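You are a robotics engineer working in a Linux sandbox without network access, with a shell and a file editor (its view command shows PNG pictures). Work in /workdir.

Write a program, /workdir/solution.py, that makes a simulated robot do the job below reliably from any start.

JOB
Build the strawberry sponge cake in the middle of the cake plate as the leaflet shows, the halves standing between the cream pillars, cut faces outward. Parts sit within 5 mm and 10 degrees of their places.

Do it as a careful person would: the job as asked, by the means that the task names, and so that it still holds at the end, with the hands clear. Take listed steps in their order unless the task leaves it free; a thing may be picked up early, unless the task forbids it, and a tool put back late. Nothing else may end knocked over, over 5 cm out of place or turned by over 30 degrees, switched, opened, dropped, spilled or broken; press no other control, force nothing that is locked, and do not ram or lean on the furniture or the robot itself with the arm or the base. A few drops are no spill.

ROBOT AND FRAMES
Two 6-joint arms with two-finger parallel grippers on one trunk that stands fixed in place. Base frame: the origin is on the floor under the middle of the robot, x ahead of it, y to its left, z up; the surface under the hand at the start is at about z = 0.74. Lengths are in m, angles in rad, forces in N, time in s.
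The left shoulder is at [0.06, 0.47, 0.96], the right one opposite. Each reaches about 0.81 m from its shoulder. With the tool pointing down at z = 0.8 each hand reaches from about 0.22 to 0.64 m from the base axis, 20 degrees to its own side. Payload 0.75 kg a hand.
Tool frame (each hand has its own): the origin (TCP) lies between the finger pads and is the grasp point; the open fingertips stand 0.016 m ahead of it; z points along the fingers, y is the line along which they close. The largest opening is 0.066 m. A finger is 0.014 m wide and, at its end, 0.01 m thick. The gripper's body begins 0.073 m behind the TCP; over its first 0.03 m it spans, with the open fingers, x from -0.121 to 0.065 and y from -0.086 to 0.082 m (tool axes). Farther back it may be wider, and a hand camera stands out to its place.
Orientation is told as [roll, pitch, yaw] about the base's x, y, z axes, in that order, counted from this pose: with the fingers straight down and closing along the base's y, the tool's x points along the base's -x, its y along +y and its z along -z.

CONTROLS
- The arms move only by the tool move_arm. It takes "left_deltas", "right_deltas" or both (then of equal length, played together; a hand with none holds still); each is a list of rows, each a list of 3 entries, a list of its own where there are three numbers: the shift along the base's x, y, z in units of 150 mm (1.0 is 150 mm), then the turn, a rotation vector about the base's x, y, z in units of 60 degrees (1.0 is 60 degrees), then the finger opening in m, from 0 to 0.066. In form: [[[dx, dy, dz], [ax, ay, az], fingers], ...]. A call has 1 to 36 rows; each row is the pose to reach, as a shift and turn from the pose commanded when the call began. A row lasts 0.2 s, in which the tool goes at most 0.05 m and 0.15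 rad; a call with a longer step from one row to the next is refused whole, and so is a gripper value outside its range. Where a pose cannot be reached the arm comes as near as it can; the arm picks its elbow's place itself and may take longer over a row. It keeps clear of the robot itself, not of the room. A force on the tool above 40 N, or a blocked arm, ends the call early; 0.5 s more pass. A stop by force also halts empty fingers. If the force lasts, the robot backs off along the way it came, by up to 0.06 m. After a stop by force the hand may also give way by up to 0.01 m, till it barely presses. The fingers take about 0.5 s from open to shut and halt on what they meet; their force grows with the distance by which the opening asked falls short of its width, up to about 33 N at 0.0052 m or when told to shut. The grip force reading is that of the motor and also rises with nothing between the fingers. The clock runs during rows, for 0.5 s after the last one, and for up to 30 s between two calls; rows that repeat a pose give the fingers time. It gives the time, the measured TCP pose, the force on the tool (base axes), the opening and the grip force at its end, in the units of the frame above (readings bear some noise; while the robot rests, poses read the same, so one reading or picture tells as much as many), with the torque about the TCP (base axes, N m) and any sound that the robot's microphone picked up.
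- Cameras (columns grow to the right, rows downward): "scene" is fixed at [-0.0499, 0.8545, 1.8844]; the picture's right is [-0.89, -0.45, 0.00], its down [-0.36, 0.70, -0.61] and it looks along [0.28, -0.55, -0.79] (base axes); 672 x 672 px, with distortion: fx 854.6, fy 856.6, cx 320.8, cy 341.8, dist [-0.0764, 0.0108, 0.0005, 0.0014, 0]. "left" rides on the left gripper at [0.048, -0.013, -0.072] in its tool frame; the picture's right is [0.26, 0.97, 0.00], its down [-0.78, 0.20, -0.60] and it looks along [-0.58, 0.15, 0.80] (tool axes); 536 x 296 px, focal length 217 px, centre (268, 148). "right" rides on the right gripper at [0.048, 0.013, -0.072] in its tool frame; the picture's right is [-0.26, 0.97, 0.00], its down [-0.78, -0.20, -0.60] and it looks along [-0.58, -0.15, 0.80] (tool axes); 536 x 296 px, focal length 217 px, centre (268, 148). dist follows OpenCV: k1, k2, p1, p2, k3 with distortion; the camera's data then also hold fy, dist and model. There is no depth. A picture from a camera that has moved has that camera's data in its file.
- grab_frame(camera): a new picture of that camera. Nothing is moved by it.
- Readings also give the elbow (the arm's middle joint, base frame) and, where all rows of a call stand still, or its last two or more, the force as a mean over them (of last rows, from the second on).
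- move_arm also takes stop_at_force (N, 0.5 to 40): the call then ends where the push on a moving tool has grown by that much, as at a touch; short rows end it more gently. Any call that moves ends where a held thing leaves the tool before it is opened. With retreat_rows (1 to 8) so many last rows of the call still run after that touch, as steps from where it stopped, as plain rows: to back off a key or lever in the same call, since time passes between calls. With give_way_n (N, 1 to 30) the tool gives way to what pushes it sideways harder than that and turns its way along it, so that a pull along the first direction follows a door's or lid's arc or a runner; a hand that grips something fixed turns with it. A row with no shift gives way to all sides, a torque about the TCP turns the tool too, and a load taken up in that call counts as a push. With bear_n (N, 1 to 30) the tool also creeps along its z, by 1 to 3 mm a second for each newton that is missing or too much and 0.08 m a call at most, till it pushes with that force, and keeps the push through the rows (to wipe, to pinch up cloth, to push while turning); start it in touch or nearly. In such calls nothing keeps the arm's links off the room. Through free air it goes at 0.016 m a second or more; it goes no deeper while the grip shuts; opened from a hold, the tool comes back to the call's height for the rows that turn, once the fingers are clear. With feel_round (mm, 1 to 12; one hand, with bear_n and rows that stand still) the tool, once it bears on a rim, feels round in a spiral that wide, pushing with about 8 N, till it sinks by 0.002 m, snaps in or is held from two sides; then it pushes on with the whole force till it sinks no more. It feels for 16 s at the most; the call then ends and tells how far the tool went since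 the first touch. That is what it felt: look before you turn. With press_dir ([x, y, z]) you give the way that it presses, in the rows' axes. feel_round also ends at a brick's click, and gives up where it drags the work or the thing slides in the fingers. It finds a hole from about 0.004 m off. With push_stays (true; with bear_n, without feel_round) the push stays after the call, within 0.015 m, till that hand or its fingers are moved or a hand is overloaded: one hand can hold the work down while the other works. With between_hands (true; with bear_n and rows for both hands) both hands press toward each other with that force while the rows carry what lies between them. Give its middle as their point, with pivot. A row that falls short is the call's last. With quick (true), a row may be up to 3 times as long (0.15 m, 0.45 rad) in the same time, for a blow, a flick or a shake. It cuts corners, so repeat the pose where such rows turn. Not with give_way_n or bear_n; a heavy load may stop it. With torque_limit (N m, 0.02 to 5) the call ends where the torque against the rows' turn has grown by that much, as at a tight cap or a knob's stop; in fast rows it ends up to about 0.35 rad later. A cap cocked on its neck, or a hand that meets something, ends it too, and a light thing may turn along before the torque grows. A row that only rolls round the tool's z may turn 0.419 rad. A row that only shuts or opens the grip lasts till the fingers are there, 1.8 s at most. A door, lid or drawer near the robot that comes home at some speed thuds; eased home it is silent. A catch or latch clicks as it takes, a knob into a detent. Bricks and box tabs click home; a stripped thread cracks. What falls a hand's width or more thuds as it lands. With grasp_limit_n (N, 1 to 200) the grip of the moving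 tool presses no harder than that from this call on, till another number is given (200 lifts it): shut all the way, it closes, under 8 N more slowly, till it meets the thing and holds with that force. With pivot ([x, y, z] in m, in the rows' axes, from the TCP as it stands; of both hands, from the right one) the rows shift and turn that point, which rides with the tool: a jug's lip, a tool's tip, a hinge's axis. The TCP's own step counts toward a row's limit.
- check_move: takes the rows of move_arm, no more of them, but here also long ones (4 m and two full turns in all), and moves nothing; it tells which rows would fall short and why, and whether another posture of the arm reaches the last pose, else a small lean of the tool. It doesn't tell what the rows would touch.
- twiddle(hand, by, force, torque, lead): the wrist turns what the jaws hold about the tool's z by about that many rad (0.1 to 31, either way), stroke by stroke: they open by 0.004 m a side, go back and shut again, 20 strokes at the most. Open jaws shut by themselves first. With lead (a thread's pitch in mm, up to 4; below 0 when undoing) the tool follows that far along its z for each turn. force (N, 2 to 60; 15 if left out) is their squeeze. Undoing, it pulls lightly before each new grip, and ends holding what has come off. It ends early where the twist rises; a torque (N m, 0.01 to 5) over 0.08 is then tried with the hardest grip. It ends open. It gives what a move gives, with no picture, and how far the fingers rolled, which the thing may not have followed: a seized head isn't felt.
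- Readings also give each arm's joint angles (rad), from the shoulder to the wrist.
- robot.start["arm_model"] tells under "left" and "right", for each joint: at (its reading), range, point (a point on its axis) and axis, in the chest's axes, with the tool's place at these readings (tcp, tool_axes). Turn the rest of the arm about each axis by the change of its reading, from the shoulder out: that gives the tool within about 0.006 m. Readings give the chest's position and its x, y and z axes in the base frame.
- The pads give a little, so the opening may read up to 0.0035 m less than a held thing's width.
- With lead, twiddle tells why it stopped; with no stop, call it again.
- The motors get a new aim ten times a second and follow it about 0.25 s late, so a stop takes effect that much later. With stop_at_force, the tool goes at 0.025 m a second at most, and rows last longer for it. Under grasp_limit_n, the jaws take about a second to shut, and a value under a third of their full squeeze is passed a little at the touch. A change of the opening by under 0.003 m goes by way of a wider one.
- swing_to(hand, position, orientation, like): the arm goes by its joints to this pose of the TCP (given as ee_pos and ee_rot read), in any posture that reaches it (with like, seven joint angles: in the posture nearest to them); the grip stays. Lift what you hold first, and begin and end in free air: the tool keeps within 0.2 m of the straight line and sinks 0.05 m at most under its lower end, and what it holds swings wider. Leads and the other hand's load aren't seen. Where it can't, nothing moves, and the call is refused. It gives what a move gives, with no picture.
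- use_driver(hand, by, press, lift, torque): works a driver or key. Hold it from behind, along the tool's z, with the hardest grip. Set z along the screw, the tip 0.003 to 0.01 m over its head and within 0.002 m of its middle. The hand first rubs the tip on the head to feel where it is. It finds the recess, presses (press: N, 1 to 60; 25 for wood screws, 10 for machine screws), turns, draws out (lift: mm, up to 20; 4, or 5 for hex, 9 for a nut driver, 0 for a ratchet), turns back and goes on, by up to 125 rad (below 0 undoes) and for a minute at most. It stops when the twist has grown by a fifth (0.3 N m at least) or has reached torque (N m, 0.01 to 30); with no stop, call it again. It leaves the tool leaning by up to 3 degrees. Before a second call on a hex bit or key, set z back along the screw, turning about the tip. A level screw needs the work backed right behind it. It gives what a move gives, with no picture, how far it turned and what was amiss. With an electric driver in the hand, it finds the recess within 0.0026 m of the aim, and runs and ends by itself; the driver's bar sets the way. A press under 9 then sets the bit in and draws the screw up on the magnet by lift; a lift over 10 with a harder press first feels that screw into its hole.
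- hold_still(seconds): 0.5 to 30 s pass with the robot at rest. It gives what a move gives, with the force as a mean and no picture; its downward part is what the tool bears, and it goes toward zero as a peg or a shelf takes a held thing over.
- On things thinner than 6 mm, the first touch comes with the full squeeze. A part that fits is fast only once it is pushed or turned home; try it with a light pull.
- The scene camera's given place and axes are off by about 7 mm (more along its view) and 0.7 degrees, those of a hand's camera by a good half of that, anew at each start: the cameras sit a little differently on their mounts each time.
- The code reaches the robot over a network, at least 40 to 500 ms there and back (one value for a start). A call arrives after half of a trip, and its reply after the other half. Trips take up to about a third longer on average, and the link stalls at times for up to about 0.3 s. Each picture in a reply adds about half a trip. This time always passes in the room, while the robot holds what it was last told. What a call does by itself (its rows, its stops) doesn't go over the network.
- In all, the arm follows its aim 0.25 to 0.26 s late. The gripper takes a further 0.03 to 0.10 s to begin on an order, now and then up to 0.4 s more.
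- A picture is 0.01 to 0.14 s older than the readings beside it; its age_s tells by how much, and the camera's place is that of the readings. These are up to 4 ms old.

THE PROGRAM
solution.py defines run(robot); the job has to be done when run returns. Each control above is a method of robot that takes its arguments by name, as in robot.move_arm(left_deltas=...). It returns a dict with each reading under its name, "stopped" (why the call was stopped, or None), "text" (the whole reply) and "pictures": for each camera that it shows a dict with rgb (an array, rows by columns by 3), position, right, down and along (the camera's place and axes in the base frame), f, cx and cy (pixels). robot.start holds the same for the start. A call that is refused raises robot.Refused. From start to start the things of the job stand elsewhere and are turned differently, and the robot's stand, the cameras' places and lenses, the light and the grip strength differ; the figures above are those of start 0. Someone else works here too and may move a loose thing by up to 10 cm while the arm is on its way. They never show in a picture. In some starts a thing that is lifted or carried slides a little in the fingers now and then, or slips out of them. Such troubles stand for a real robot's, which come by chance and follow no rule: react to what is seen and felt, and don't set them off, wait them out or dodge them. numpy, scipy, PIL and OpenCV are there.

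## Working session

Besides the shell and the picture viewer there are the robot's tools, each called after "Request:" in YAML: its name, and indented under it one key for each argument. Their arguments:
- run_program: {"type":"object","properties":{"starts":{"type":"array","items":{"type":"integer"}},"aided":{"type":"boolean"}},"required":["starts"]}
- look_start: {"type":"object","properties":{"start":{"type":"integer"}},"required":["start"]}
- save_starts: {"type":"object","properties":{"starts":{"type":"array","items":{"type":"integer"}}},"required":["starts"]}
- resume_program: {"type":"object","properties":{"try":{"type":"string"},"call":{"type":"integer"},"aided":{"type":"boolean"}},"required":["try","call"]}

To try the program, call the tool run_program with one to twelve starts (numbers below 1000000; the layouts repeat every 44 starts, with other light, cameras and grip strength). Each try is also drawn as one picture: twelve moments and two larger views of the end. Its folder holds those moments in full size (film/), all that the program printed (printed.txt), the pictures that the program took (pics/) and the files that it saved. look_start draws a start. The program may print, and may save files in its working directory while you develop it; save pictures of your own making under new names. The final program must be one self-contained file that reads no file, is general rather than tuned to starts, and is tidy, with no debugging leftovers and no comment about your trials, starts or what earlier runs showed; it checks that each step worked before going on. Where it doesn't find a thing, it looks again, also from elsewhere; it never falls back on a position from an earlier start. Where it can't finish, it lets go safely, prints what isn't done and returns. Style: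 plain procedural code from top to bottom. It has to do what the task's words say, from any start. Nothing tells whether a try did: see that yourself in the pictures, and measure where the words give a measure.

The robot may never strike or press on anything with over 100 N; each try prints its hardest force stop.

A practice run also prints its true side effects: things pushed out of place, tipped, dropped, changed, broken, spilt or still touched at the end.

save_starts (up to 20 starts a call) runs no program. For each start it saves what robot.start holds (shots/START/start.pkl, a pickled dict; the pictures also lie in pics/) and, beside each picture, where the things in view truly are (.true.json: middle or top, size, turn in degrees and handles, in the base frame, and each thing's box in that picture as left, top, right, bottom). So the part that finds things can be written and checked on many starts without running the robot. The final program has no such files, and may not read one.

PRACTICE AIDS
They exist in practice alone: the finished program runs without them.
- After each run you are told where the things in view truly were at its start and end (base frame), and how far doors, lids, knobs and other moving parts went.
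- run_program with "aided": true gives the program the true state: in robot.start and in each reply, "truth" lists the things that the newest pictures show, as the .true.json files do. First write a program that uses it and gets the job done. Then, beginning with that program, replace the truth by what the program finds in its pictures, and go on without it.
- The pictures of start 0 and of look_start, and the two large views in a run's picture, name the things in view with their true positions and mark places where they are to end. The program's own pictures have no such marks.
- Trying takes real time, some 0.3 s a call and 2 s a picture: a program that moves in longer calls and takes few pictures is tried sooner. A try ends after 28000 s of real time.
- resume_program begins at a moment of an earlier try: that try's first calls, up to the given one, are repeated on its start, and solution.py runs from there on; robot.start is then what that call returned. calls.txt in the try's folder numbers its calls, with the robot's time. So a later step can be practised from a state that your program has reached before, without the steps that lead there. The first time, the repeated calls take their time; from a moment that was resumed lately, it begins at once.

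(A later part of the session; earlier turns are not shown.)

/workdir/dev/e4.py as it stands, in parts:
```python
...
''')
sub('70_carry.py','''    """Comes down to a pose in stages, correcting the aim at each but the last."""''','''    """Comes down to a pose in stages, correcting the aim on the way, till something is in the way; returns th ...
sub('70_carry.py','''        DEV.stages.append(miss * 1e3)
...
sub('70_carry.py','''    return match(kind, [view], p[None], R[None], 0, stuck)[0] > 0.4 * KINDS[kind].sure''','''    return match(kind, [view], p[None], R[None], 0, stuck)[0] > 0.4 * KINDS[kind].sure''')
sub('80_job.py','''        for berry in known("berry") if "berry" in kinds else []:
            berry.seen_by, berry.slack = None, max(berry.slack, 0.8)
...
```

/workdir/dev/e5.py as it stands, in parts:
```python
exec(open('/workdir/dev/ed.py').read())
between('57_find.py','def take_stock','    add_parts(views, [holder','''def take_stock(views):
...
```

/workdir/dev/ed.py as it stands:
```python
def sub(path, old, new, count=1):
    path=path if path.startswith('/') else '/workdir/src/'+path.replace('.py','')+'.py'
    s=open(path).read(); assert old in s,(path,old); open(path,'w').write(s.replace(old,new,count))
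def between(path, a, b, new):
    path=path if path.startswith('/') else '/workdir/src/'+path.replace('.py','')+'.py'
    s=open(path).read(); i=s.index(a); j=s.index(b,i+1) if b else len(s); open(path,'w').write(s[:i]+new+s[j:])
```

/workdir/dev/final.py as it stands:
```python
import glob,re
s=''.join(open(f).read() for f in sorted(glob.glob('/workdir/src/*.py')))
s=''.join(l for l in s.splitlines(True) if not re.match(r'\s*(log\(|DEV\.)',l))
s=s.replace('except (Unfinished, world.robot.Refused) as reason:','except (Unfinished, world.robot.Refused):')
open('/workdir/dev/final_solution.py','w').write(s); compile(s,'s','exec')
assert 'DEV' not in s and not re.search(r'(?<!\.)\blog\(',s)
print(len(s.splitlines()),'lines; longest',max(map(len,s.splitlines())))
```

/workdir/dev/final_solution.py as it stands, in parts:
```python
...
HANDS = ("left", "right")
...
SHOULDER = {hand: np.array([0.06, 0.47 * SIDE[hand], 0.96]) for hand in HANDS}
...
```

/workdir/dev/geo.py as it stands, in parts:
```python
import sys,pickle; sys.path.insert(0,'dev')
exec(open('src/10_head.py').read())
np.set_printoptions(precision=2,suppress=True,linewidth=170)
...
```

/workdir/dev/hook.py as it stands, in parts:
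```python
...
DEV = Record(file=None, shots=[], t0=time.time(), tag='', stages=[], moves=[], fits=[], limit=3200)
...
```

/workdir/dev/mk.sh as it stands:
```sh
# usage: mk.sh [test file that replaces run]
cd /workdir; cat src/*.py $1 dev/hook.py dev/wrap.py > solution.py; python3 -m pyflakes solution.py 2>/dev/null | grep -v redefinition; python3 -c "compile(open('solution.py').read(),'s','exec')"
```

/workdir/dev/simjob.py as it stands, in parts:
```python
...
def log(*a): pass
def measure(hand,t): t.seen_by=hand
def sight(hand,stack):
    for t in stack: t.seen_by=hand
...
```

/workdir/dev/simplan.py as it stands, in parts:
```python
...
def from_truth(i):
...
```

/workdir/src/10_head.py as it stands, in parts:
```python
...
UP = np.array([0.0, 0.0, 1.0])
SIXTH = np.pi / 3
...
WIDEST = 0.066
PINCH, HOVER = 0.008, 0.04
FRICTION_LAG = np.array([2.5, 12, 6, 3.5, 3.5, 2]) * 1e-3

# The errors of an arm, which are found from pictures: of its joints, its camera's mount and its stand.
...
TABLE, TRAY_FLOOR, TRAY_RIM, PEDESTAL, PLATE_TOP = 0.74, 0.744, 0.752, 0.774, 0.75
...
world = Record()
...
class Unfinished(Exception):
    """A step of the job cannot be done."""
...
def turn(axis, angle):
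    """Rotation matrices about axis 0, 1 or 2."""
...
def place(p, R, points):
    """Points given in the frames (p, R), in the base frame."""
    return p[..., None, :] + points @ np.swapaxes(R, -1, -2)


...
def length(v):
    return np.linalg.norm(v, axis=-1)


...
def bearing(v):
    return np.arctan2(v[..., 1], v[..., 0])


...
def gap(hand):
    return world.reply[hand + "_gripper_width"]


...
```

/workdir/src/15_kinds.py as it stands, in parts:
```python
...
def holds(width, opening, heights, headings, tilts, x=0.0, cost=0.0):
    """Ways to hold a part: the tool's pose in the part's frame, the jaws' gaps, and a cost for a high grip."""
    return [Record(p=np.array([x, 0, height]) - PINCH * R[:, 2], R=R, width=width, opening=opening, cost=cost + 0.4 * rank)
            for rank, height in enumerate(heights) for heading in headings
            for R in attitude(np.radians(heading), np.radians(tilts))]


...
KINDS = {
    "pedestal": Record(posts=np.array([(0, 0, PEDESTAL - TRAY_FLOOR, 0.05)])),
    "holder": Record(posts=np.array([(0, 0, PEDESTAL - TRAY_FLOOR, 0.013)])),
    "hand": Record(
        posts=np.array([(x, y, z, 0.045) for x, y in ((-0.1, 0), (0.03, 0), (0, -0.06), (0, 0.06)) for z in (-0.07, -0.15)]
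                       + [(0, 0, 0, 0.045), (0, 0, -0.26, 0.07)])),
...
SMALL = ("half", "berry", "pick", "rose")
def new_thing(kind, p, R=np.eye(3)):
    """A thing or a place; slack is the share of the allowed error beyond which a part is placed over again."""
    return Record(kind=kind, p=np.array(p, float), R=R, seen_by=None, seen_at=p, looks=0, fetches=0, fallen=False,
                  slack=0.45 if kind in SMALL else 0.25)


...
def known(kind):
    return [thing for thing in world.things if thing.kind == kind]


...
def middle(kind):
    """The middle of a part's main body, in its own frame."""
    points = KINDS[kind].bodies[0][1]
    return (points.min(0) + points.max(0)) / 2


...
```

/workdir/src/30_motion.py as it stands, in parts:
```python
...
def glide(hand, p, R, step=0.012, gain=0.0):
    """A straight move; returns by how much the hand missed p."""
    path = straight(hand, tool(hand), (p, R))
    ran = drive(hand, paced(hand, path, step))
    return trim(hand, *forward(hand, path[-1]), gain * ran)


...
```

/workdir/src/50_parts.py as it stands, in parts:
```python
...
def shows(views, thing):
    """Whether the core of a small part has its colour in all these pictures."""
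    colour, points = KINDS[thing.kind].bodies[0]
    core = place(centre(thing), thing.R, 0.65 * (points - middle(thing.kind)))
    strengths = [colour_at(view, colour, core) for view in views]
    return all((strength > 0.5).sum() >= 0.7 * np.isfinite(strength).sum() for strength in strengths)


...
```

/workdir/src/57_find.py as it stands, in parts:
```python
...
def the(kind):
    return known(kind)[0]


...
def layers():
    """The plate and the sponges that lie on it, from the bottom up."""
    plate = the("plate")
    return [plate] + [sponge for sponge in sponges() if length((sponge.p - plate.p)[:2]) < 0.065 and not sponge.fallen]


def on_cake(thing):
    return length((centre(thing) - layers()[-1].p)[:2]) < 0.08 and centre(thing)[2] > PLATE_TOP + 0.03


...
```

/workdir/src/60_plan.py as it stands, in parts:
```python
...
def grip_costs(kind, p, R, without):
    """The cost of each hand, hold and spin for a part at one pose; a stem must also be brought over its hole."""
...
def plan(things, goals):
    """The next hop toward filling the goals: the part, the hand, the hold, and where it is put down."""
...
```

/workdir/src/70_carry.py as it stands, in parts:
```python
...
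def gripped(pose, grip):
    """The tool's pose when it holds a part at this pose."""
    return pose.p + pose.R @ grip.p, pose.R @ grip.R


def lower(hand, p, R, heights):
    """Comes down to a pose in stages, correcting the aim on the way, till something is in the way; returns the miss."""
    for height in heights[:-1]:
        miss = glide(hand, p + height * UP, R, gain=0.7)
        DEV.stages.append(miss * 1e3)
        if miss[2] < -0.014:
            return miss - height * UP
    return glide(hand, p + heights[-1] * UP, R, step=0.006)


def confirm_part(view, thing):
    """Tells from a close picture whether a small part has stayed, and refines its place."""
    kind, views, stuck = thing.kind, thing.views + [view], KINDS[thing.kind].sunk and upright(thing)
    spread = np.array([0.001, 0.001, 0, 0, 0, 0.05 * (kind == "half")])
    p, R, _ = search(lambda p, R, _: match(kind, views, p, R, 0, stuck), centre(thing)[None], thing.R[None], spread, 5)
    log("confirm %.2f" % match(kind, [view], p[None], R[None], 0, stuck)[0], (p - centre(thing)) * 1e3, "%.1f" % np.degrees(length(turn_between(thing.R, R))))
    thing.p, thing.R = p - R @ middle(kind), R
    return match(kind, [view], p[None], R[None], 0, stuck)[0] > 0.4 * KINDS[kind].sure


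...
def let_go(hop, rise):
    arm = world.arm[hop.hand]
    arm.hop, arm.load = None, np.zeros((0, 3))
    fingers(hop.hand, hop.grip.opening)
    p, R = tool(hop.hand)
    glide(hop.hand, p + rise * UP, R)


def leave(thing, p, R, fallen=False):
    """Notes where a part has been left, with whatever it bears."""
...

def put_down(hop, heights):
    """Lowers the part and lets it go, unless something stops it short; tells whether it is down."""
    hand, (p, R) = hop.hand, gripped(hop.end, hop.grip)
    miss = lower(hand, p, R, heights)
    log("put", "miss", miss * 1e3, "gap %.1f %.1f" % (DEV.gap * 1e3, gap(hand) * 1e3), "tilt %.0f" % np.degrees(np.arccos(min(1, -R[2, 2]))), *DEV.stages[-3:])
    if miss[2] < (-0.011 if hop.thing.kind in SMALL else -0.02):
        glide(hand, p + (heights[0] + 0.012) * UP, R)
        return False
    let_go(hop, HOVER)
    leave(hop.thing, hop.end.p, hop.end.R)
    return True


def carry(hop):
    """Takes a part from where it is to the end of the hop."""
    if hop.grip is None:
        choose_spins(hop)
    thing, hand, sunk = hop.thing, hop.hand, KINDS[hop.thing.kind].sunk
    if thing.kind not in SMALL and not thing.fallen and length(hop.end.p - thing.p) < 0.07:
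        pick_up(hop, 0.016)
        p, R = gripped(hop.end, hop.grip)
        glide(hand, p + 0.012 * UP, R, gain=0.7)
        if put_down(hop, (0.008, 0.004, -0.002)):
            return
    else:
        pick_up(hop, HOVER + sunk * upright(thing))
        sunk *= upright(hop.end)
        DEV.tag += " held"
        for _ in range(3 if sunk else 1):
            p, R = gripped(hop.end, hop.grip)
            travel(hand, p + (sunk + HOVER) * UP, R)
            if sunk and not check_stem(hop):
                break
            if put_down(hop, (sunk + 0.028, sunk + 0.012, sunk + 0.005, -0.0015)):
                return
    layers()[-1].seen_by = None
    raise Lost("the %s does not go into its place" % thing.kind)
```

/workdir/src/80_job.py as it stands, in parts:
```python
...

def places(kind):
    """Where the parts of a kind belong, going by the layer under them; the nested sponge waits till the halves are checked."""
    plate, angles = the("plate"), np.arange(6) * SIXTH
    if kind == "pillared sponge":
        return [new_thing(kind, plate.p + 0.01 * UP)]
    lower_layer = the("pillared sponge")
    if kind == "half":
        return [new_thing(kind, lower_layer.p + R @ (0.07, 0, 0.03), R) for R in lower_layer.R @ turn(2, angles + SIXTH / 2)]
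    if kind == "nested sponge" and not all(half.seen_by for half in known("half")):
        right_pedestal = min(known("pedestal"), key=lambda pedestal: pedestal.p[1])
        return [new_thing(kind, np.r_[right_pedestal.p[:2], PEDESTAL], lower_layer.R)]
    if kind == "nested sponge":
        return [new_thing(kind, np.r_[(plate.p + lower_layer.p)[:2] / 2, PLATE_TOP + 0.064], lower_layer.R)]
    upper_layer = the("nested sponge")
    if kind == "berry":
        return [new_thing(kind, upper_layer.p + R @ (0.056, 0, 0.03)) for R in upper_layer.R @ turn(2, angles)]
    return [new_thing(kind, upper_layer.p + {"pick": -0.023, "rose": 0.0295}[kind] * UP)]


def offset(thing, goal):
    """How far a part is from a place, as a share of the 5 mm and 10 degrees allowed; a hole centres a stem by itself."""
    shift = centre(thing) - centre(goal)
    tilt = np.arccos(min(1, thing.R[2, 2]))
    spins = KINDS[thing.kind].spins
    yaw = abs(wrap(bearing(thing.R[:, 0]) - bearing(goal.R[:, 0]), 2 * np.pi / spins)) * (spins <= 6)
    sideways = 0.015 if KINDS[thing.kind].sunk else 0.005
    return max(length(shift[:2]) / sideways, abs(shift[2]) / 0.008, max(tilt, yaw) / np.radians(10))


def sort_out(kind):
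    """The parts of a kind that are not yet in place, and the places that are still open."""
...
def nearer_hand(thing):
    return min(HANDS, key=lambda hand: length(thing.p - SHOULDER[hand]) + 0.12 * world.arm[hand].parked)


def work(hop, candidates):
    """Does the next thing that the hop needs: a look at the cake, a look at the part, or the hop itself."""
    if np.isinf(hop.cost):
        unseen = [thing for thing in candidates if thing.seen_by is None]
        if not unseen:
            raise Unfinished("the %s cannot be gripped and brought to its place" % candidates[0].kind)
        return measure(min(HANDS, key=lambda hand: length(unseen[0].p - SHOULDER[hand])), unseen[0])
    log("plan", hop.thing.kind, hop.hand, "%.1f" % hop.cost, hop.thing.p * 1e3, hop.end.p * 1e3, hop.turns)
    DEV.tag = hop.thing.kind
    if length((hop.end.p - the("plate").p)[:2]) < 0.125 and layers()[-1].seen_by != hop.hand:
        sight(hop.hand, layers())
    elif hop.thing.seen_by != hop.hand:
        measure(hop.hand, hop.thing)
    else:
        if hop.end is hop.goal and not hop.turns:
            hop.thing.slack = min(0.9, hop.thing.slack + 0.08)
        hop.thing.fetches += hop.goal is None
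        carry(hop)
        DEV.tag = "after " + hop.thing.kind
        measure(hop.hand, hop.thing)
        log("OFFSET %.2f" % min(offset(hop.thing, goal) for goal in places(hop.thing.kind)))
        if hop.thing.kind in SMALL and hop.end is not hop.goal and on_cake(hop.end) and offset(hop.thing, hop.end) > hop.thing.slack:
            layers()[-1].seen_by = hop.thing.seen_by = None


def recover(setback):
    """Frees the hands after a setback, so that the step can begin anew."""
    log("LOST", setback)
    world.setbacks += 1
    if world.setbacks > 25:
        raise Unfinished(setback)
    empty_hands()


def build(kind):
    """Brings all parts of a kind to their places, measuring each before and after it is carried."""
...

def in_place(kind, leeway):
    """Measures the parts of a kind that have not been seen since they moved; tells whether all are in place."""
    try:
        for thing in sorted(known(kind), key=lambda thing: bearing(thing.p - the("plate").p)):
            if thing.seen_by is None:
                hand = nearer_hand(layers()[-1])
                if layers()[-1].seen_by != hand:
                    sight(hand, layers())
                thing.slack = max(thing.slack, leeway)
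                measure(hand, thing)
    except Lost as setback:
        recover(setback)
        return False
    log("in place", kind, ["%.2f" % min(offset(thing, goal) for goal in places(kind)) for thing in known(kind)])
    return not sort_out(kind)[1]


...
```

```bash
cd /workdir; python3 - <<'E'
exec(open('dev/ed.py').read())
between('80_job.py','''        if hop.end is hop.goal and not hop.turns:''','def recover(','''        final = hop.end is hop.goal and not hop.turns
        hop.thing.slack = min(0.9, hop.thing.slack + 0.08 * final)
        hop.thing.fetches += hop.goal is None
        carry(hop)
        DEV.tag = "after " + hop.thing.kind
        measure(hop.hand, hop.thing)
        log("OFFSET %.2f" % min(offset(hop.thing, goal) for goal in places(hop.thing.kind)))
        if final and hop.thing.kind in SMALL and offset(hop.thing, hop.goal) > hop.thing.slack:
            layers()[-1].seen_by = hop.thing.seen_by = None


''')
sub('80_job.py','''    """Does the next thing that the hop needs: a look at the cake, a look at the part, or the hop itself."""
''','''    """Does the next thing that the hop needs: a look at the cake, a look at the part, or the hop itself.

    A part that misses its place may have nudged the cake, so both are then measured anew.
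    """
''')
between('80_job.py','def in_place(','','''def review(kinds, leeway):
    """Looks at the cake afresh, and closely at each part that may have moved since; tells whether all are in place."""
    hand, parts = nearer_hand(layers()[-1]), [thing for thing in world.things if thing.kind in kinds]
    try:
        views = sight(hand, layers())
        for thing in sorted(parts, key=lambda thing: bearing(thing.p - the("plate").p)):
            thing.slack = max(thing.slack, leeway if thing.kind in SMALL else leeway - 0.2)
            shifted = thing.kind in ("half", "berry") and length(thing.p - thing.seen_at) > 0.002
            log("review", thing.kind, thing.seen_by, shifted, thing.kind == "berry" and not shows(views, thing))
            if thing.seen_by is None or shifted or thing.kind == "berry" and not shows(views, thing):
                measure(hand, thing)
    except Lost as setback:
        recover(setback)
        return False
    log("in place", [(kind, ["%.2f" % min(offset(thing, goal) for goal in places(kind)) for thing in known(kind)]) for kind in set(kinds)])
    return not any(sort_out(kind)[1] for kind in kinds)


def complete(kinds):
    """Builds a stage of the cake, over again if one of its steps has upset another."""
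    for leeway in (0.7, 0.8, 0.85, 0.9, 0.95, 1.0):
        for kind in kinds:
            build(kind)
        if review(kinds, leeway):
            return
    raise Unfinished("the %s does not stay in place" % " or ".join(sorted(set(kinds))))
''')
# G: places between layer and plate
between('80_job.py','def places(','def offset(','''def axis_of(layer):
    """The foot of the cake's axis in a sponge: halfway between its own middle and the plate's, if these nearly agree."""
    shift = (the("plate").p - layer.p) * (1, 1, 0)
    return layer.p + shift / 2 * (length(shift) < 0.006)


def places(kind):
    """Where the parts of a kind belong, going by the layer under them; the nested sponge waits till the halves are checked."""
    angles = np.arange(6) * SIXTH
    if kind == "pillared sponge":
        return [new_thing(kind, the("plate").p + 0.01 * UP)]
    lower_layer = the("pillared sponge")
    if kind == "half":
        foot = axis_of(lower_layer) if all(on_cake(half) for half in known("half")) else lower_layer.p
        return [new_thing(kind, foot + R @ (0.07, 0, 0.03), R) for R in lower_layer.R @ turn(2, angles + SIXTH / 2)]
    if kind == "nested sponge" and not all(half.seen_by for half in known("half")):
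        right_pedestal = min(known("pedestal"), key=lambda pedestal: pedestal.p[1])
        return [new_thing(kind, np.r_[right_pedestal.p[:2], PEDESTAL], lower_layer.R)]
    if kind == "nested sponge":
        return [new_thing(kind, np.r_[axis_of(lower_layer)[:2], PLATE_TOP + 0.064], lower_layer.R)]
    upper_layer = the("nested sponge")
    if kind == "berry":
        return [new_thing(kind, axis_of(upper_layer) + R @ (0.056, 0, 0.03)) for R in upper_layer.R @ turn(2, angles)]
    return [new_thing(kind, upper_layer.p + {"pick": -0.023, "rose": 0.0295}[kind] * UP)]


''')
# B, H: lowering
between('70_carry.py','def lower(','def confirm_part(','''def lower(hand, p, R, heights, drift=0.0):
    """Comes down to a pose in stages, correcting the aim on the way, till something is in the way; returns the miss."""
    for height in heights[:-1]:
        miss = glide(hand, p + height * UP, R, gain=0.7)
        DEV.stages.append(miss * 1e3)
        if miss[2] < -0.014:
            return miss - height * UP
    return glide(hand, p + heights[-1] * UP + drift, R, step=0.006)


''')
between('70_carry.py','def put_down(','def carry(','''def put_down(hop, heights):
    """Lowers the part and lets it go, unless something stops it short; tells whether it is down.

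    A sponge that lands askew is set down over again. The pick can drag the sponges, so it leans toward the plate's middle.
    """
    hand, kind, (p, R) = hop.hand, hop.thing.kind, gripped(hop.end, hop.grip)
    into_cake = kind == "pick" and on_cake(hop.end)
    miss = lower(hand, p, R, heights, np.clip(the("plate").p - hop.end.p, -0.003, 0.003) * (1, 1, 0) * into_cake)
    for _ in range(3 * (kind not in SMALL)):
        if length(miss[:2]) > 0.0013 and miss[2] > -0.012:
            log("again", miss * 1e3)
            p = p - min(0, miss[2] + 0.002) * UP
            miss = lower(hand, p, R, (0.012,) + SETTING_DOWN)
    log("put", "miss", miss * 1e3, "gap %.1f %.1f" % (DEV.gap * 1e3, gap(hand) * 1e3), "tilt %.0f" % np.degrees(np.arccos(min(1, -R[2, 2]))), *DEV.stages[-3:])
    if miss[2] < (-0.011 if kind in SMALL else -0.02):
        glide(hand, p + (heights[0] + 0.012) * UP, R)
        return False
    let_go(hop, HOVER)
    leave(hop.thing, hop.end.p, hop.end.R)
    return True


''')
sub('70_carry.py','''        p, R = gripped(hop.end, hop.grip)
        glide(hand, p + 0.012 * UP, R, gain=0.7)
        if put_down(hop, (0.008, 0.004, -0.002)):
''','''        if put_down(hop, SETTING_DOWN):
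''')
sub('70_carry.py','(0.012,) + SETTING_DOWN','SETTING_DOWN')
sub('70_carry.py','(sunk + 0.028, sunk + 0.012, sunk + 0.005, -0.0015)','(sunk + 0.028, sunk + 0.012, sunk + 0.005, 0.001 if sunk else -0.0015)')
sub('10_head.py','PINCH, HOVER = 0.008, 0.04\n','PINCH, HOVER = 0.008, 0.04\nSETTING_DOWN = (0.012, 0.008, 0.004, -0.002)\n')
E
sed -n '/^def put_down/,$p' src/70_carry.py; cat dev/simjob.py | head -80
```

```text
def put_down(hop, heights):
    """Lowers the part and lets it go, unless something stops it short; tells whether it is down.

    A sponge that lands askew is set down over again. The pick can drag the sponges, so it leans toward the plate's middle.
    """
    hand, kind, (p, R) = hop.hand, hop.thing.kind, gripped(hop.end, hop.grip)
    into_cake = kind == "pick" and on_cake(hop.end)
    miss = lower(hand, p, R, heights, np.clip(the("plate").p - hop.end.p, -0.003, 0.003) * (1, 1, 0) * into_cake)
    for _ in range(3 * (kind not in SMALL)):
        if length(miss[:2]) > 0.0013 and miss[2] > -0.012:
            log("again", miss * 1e3)
            p = p - min(0, miss[2] + 0.002) * UP
            miss = lower(hand, p, R, SETTING_DOWN)
    log("put", "miss", miss * 1e3, "gap %.1f %.1f" % (DEV.gap * 1e3, gap(hand) * 1e3), "tilt %.0f" % np.degrees(np.arccos(min(1, -R[2, 2]))), *DEV.stages[-3:])
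    if miss[2] < (-0.011 if kind in SMALL else -0.02):
        glide(hand, p + (heights[0] + 0.012) * UP, R)
        return False
    let_go(hop, HOVER)
    leave(hop.thing, hop.end.p, hop.end.R)
    return True


def carry(hop):
    """Takes a part from where it is to the end of the hop."""
    if hop.grip is None:
        choose_spins(hop)
    thing, hand, sunk = hop.thing, hop.hand, KINDS[hop.thing.kind].sunk
    if thing.kind not in SMALL and not thing.fallen and length(hop.end.p - thing.p) < 0.07:
        pick_up(hop, 0.016)
        if put_down(hop, SETTING_DOWN):
            return
    else:
        pick_up(hop, HOVER + sunk * upright(thing))
        sunk *= upright(hop.end)
        DEV.tag += " held"
        for _ in range(3 if sunk else 1):
            p, R = gripped(hop.end, hop.grip)
            travel(hand, p + (sunk + HOVER) * UP, R)
            if sunk and not check_stem(hop):
                break
            if put_down(hop, (sunk + 0.028, sunk + 0.012, sunk + 0.005, 0.001 if sunk else -0.0015)):
                return
    layers()[-1].seen_by = None
    raise Lost("the %s does not go into its place" % thing.kind)
"""Runs the job logic on true layouts with perfect execution."""
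exec(open('/workdir/dev/simplan.py').read().split("def goals_for")[0])
OUT=[]
def log(*a): pass
def measure(hand,t): t.seen_by=hand
def sight(hand,stack):
    for t in stack: t.seen_by=hand
def search_table(kind): pass
def recover(s): raise s
def carry(hop):
    rough=hop.grip is not None
    if not rough: choose_spins(hop)
    t=hop.thing
    for h in HANDS: world.arm[h].parked=h!=hop.hand
    riders=[o for o in known('half') if t.kind=='pillared sponge' and on_cake(o)]; before=new_thing(t.kind,t.p,t.R)
    t.p,t.R=hop.end.p,hop.end.R; take_along(riders,before,t)
    direct=min(offset(t,g) for g in places(t.kind))<0.1
    OUT.append({'pillared sponge':'S','nested sponge':'N'}.get(t.kind,t.kind[0])+hop.hand[0].upper()+('t' if hop.turns else '%.0f'%hop.cost if direct else '>')+'!'*rough)
if __name__=='__main__':
  for i in map(int,sys.argv[1:]):
    from_truth(i); c=the('plate').p; t0=time.time(); OUT.clear(); n={k:len(known(k)) for k in KINDS}
    for kinds in (["pillared sponge", "half", "pillared sponge"],["nested sponge"],["berry","pick"]):
        for kind in kinds:
            try:
                while kind in SMALL and kind!='pick' and missing(kind):
                    p,R=resting_places(new_thing(kind,[0,0,0])); k=dice.choice(np.flatnonzero((p[:,1]*(1 if kind=='half' else -1)>0.25)&(p[:,0]<0.55))); world.things.append(new_thing(kind,p[k],R[k]))
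                if known(kind): build(kind)
            except Unfinished as e: OUT.append('FAIL-'+kind)
            except IndexError: OUT.append('?')
    print(i,*['%.2f'%length((c-SHOULDER[h])[:2]) for h in HANDS],*OUT,'%.0fs'%(time.time()-t0),flush=True)
```

```bash
cd /workdir; cat > dev/n9.py <<'E'
"""pick and rose goal costs for all known layouts"""
exec(open('/workdir/dev/simplan.py').read().split("def goals_for")[0])
def log(*a): pass
for i in map(int,sys.argv[1:]):
    try: from_truth(i)
    except Exception as e: continue
    c=the('plate').p
    a,b=the('pillared sponge'),the('nested sponge'); a.p=c+0.01*UP; b.p=c+0.074*UP
    world.things=[t for t in world.things if t.kind not in('half','berry')]; world.things+=places('berry')
    out=[]
    for kind in('pick','rose'):
        g=places(kind)[0]; cost=grip_costs(kind,g.p,g.R,None if not known(kind) else the(kind))
        out.append(kind+' goal L%.1f R%.1f'%tuple(cost.min((1,2))))
        if known(kind):
            hop=plan(known(kind),[g]); 
            if np.isfinite(hop.cost):
                out.append('plan %s %.1f tilt %.0f'%(hop.hand[0],hop.cost,np.degrees(np.arccos(-KINDS[kind].holds[hop.hold].R[2,2]))))
            else: out.append('INF')
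            the(kind).p,the(kind).R=g.p,g.R
    print(i,*['%.2f'%length((c-SHOULDER[h])[:2]) for h in HANDS],*out,flush=True)
E
python3 dev/n9.py $(seq 0 2 33) > /tmp/a.txt & python3 dev/n9.py $(seq 1 2 33) > /tmp/b.txt; wait; sort -n /tmp/a.txt /tmp/b.txt
```

```text
0 0.61 0.61 pick goal L1.3 R1.3 plan l 1.5 tilt 23 rose goal L0.2 R0.2
1 0.66 0.61 pick goal L1.6 R1.3 plan l 2.0 tilt 30 rose goal L0.4 R0.2
2 0.63 0.64 pick goal L1.3 R1.6 plan l 1.5 tilt 23 rose goal L0.3 R0.3
3 0.57 0.59 pick goal L0.6 R0.9 plan l 0.6 tilt 8 rose goal L0.1 R0.1
4 0.61 0.70 pick goal L1.3 R1.6 plan l 1.5 tilt 23 rose goal L0.2 R0.7
5 0.55 0.57 pick goal L0.6 R0.6 plan l 0.6 tilt 8 rose goal L0.0 R0.1
6 0.68 0.59 pick goal L1.6 R0.9 plan l 2.2 tilt 38 rose goal L0.5 R0.1
7 0.62 0.60 pick goal L1.3 R0.9 plan l 1.5 tilt 23 rose goal L0.2 R0.2
8 0.68 0.59 pick goal L1.6 R0.9 plan l 2.3 tilt 38 rose goal L0.5 R0.1
9 0.58 0.71 pick goal L0.9 R1.7 plan l 1.0 tilt 15 rose goal L0.1 R0.9
10 0.60 0.63 pick goal L1.3 R1.3 plan l 1.5 tilt 23 rose goal L0.2 R0.3
11 0.58 0.60 pick goal L0.9 R0.9 plan l 1.0 tilt 15 rose goal L0.1 R0.2
12 0.65 0.71 pick goal L1.6 R1.6 plan l 2.0 tilt 30 rose goal L0.3 R0.9
13 0.58 0.66 pick goal L0.9 R1.6 plan l 1.0 tilt 15 rose goal L0.1 R0.4
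14 0.69 0.69 pick goal L1.6 R1.6 plan l 2.4 tilt 45 rose goal L0.6 R0.6
15 0.69 0.78 pick goal L1.6 Rinf plan l 2.4 tilt 45 rose goal L0.6 R5.4
16 0.67 0.52 pick goal L1.6 R0.3 plan l 2.2 tilt 38 rose goal L0.4 R0.0
17 0.73 0.58 pick goal L1.8 R0.9 plan l 2.9 tilt 52 rose goal L1.0 R0.1
18 0.64 0.59 pick goal L1.6 R0.9 plan l 2.0 tilt 30 rose goal L0.3 R0.1
19 0.69 0.60 pick goal L1.6 R1.3 plan l 2.3 tilt 38 rose goal L0.6 R0.2
20 0.57 0.72 pick goal L0.6 R2.1 plan l 0.6 tilt 8 rose goal L0.1 R1.0
21 0.69 0.65 pick goal L1.6 R1.6 plan l 2.2 tilt 38 rose goal L0.6 R0.3
22 0.59 0.61 pick goal L0.9 R1.3 plan l 1.0 tilt 15 rose goal L0.1 R0.2
23 0.74 0.62 pick goal L2.4 R1.3 plan l 3.8 tilt 60 rose goal L1.2 R0.2
24 0.71 0.67 pick goal L1.6 R1.6 plan l 2.4 tilt 45 rose goal L0.8 R0.4
25 0.69 0.76 pick goal L1.6 R3.2 plan l 2.4 tilt 45 rose goal L0.6 R2.1
26 0.72 0.69 pick goal L1.6 R1.6 plan l 2.7 tilt 52 rose goal L1.0 R0.6
27 0.61 0.64 pick goal L1.3 R1.6 plan l 1.5 tilt 23 rose goal L0.2 R0.3
28 0.67 0.77 pick goal L1.6 R20.2 plan l 2.2 tilt 38 rose goal L0.4 R4.8
29 0.75 0.58 pick goal L2.3 R0.9 plan l 3.7 tilt 60 rose goal L1.7 R0.1
30 0.73 0.63 pick goal L1.8 R1.3 plan l 2.9 tilt 52 rose goal L1.1 R0.2
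31 0.63 0.68 pick goal L1.3 R1.6 plan l 1.5 tilt 23 rose goal L0.2 R0.4
32 0.64 0.70 pick goal L1.6 R1.6 plan l 2.0 tilt 30 rose goal L0.3 R0.6
33 0.67 0.62 pick goal L1.6 R1.3 plan l 2.3 tilt 38 rose goal L0.4 R0.2
```

```bash
cd /workdir; sh dev/mk.sh; python3 dev/final.py; python3 dev/unused.py; python3 -c "import ast;ast.parse(open('solution.py').read())"; python3 dev/simjob.py 15; rm -rf dev/old/src_025; cp -r src dev/old/src_025
```

```text
1844 lines; longest 128
unused top {'run'}
unused fields set()
long []
15 0.69 0.78 SL1 SL> hL1 hL2 hL2 SLt hL3 SLt hL> hL2 SLt hL> hL2 SL5 NR> NL2 bR> bL3 bR> bL3 bR3 bR> bL2 bR3 bR> bL2 pL2 35s
```

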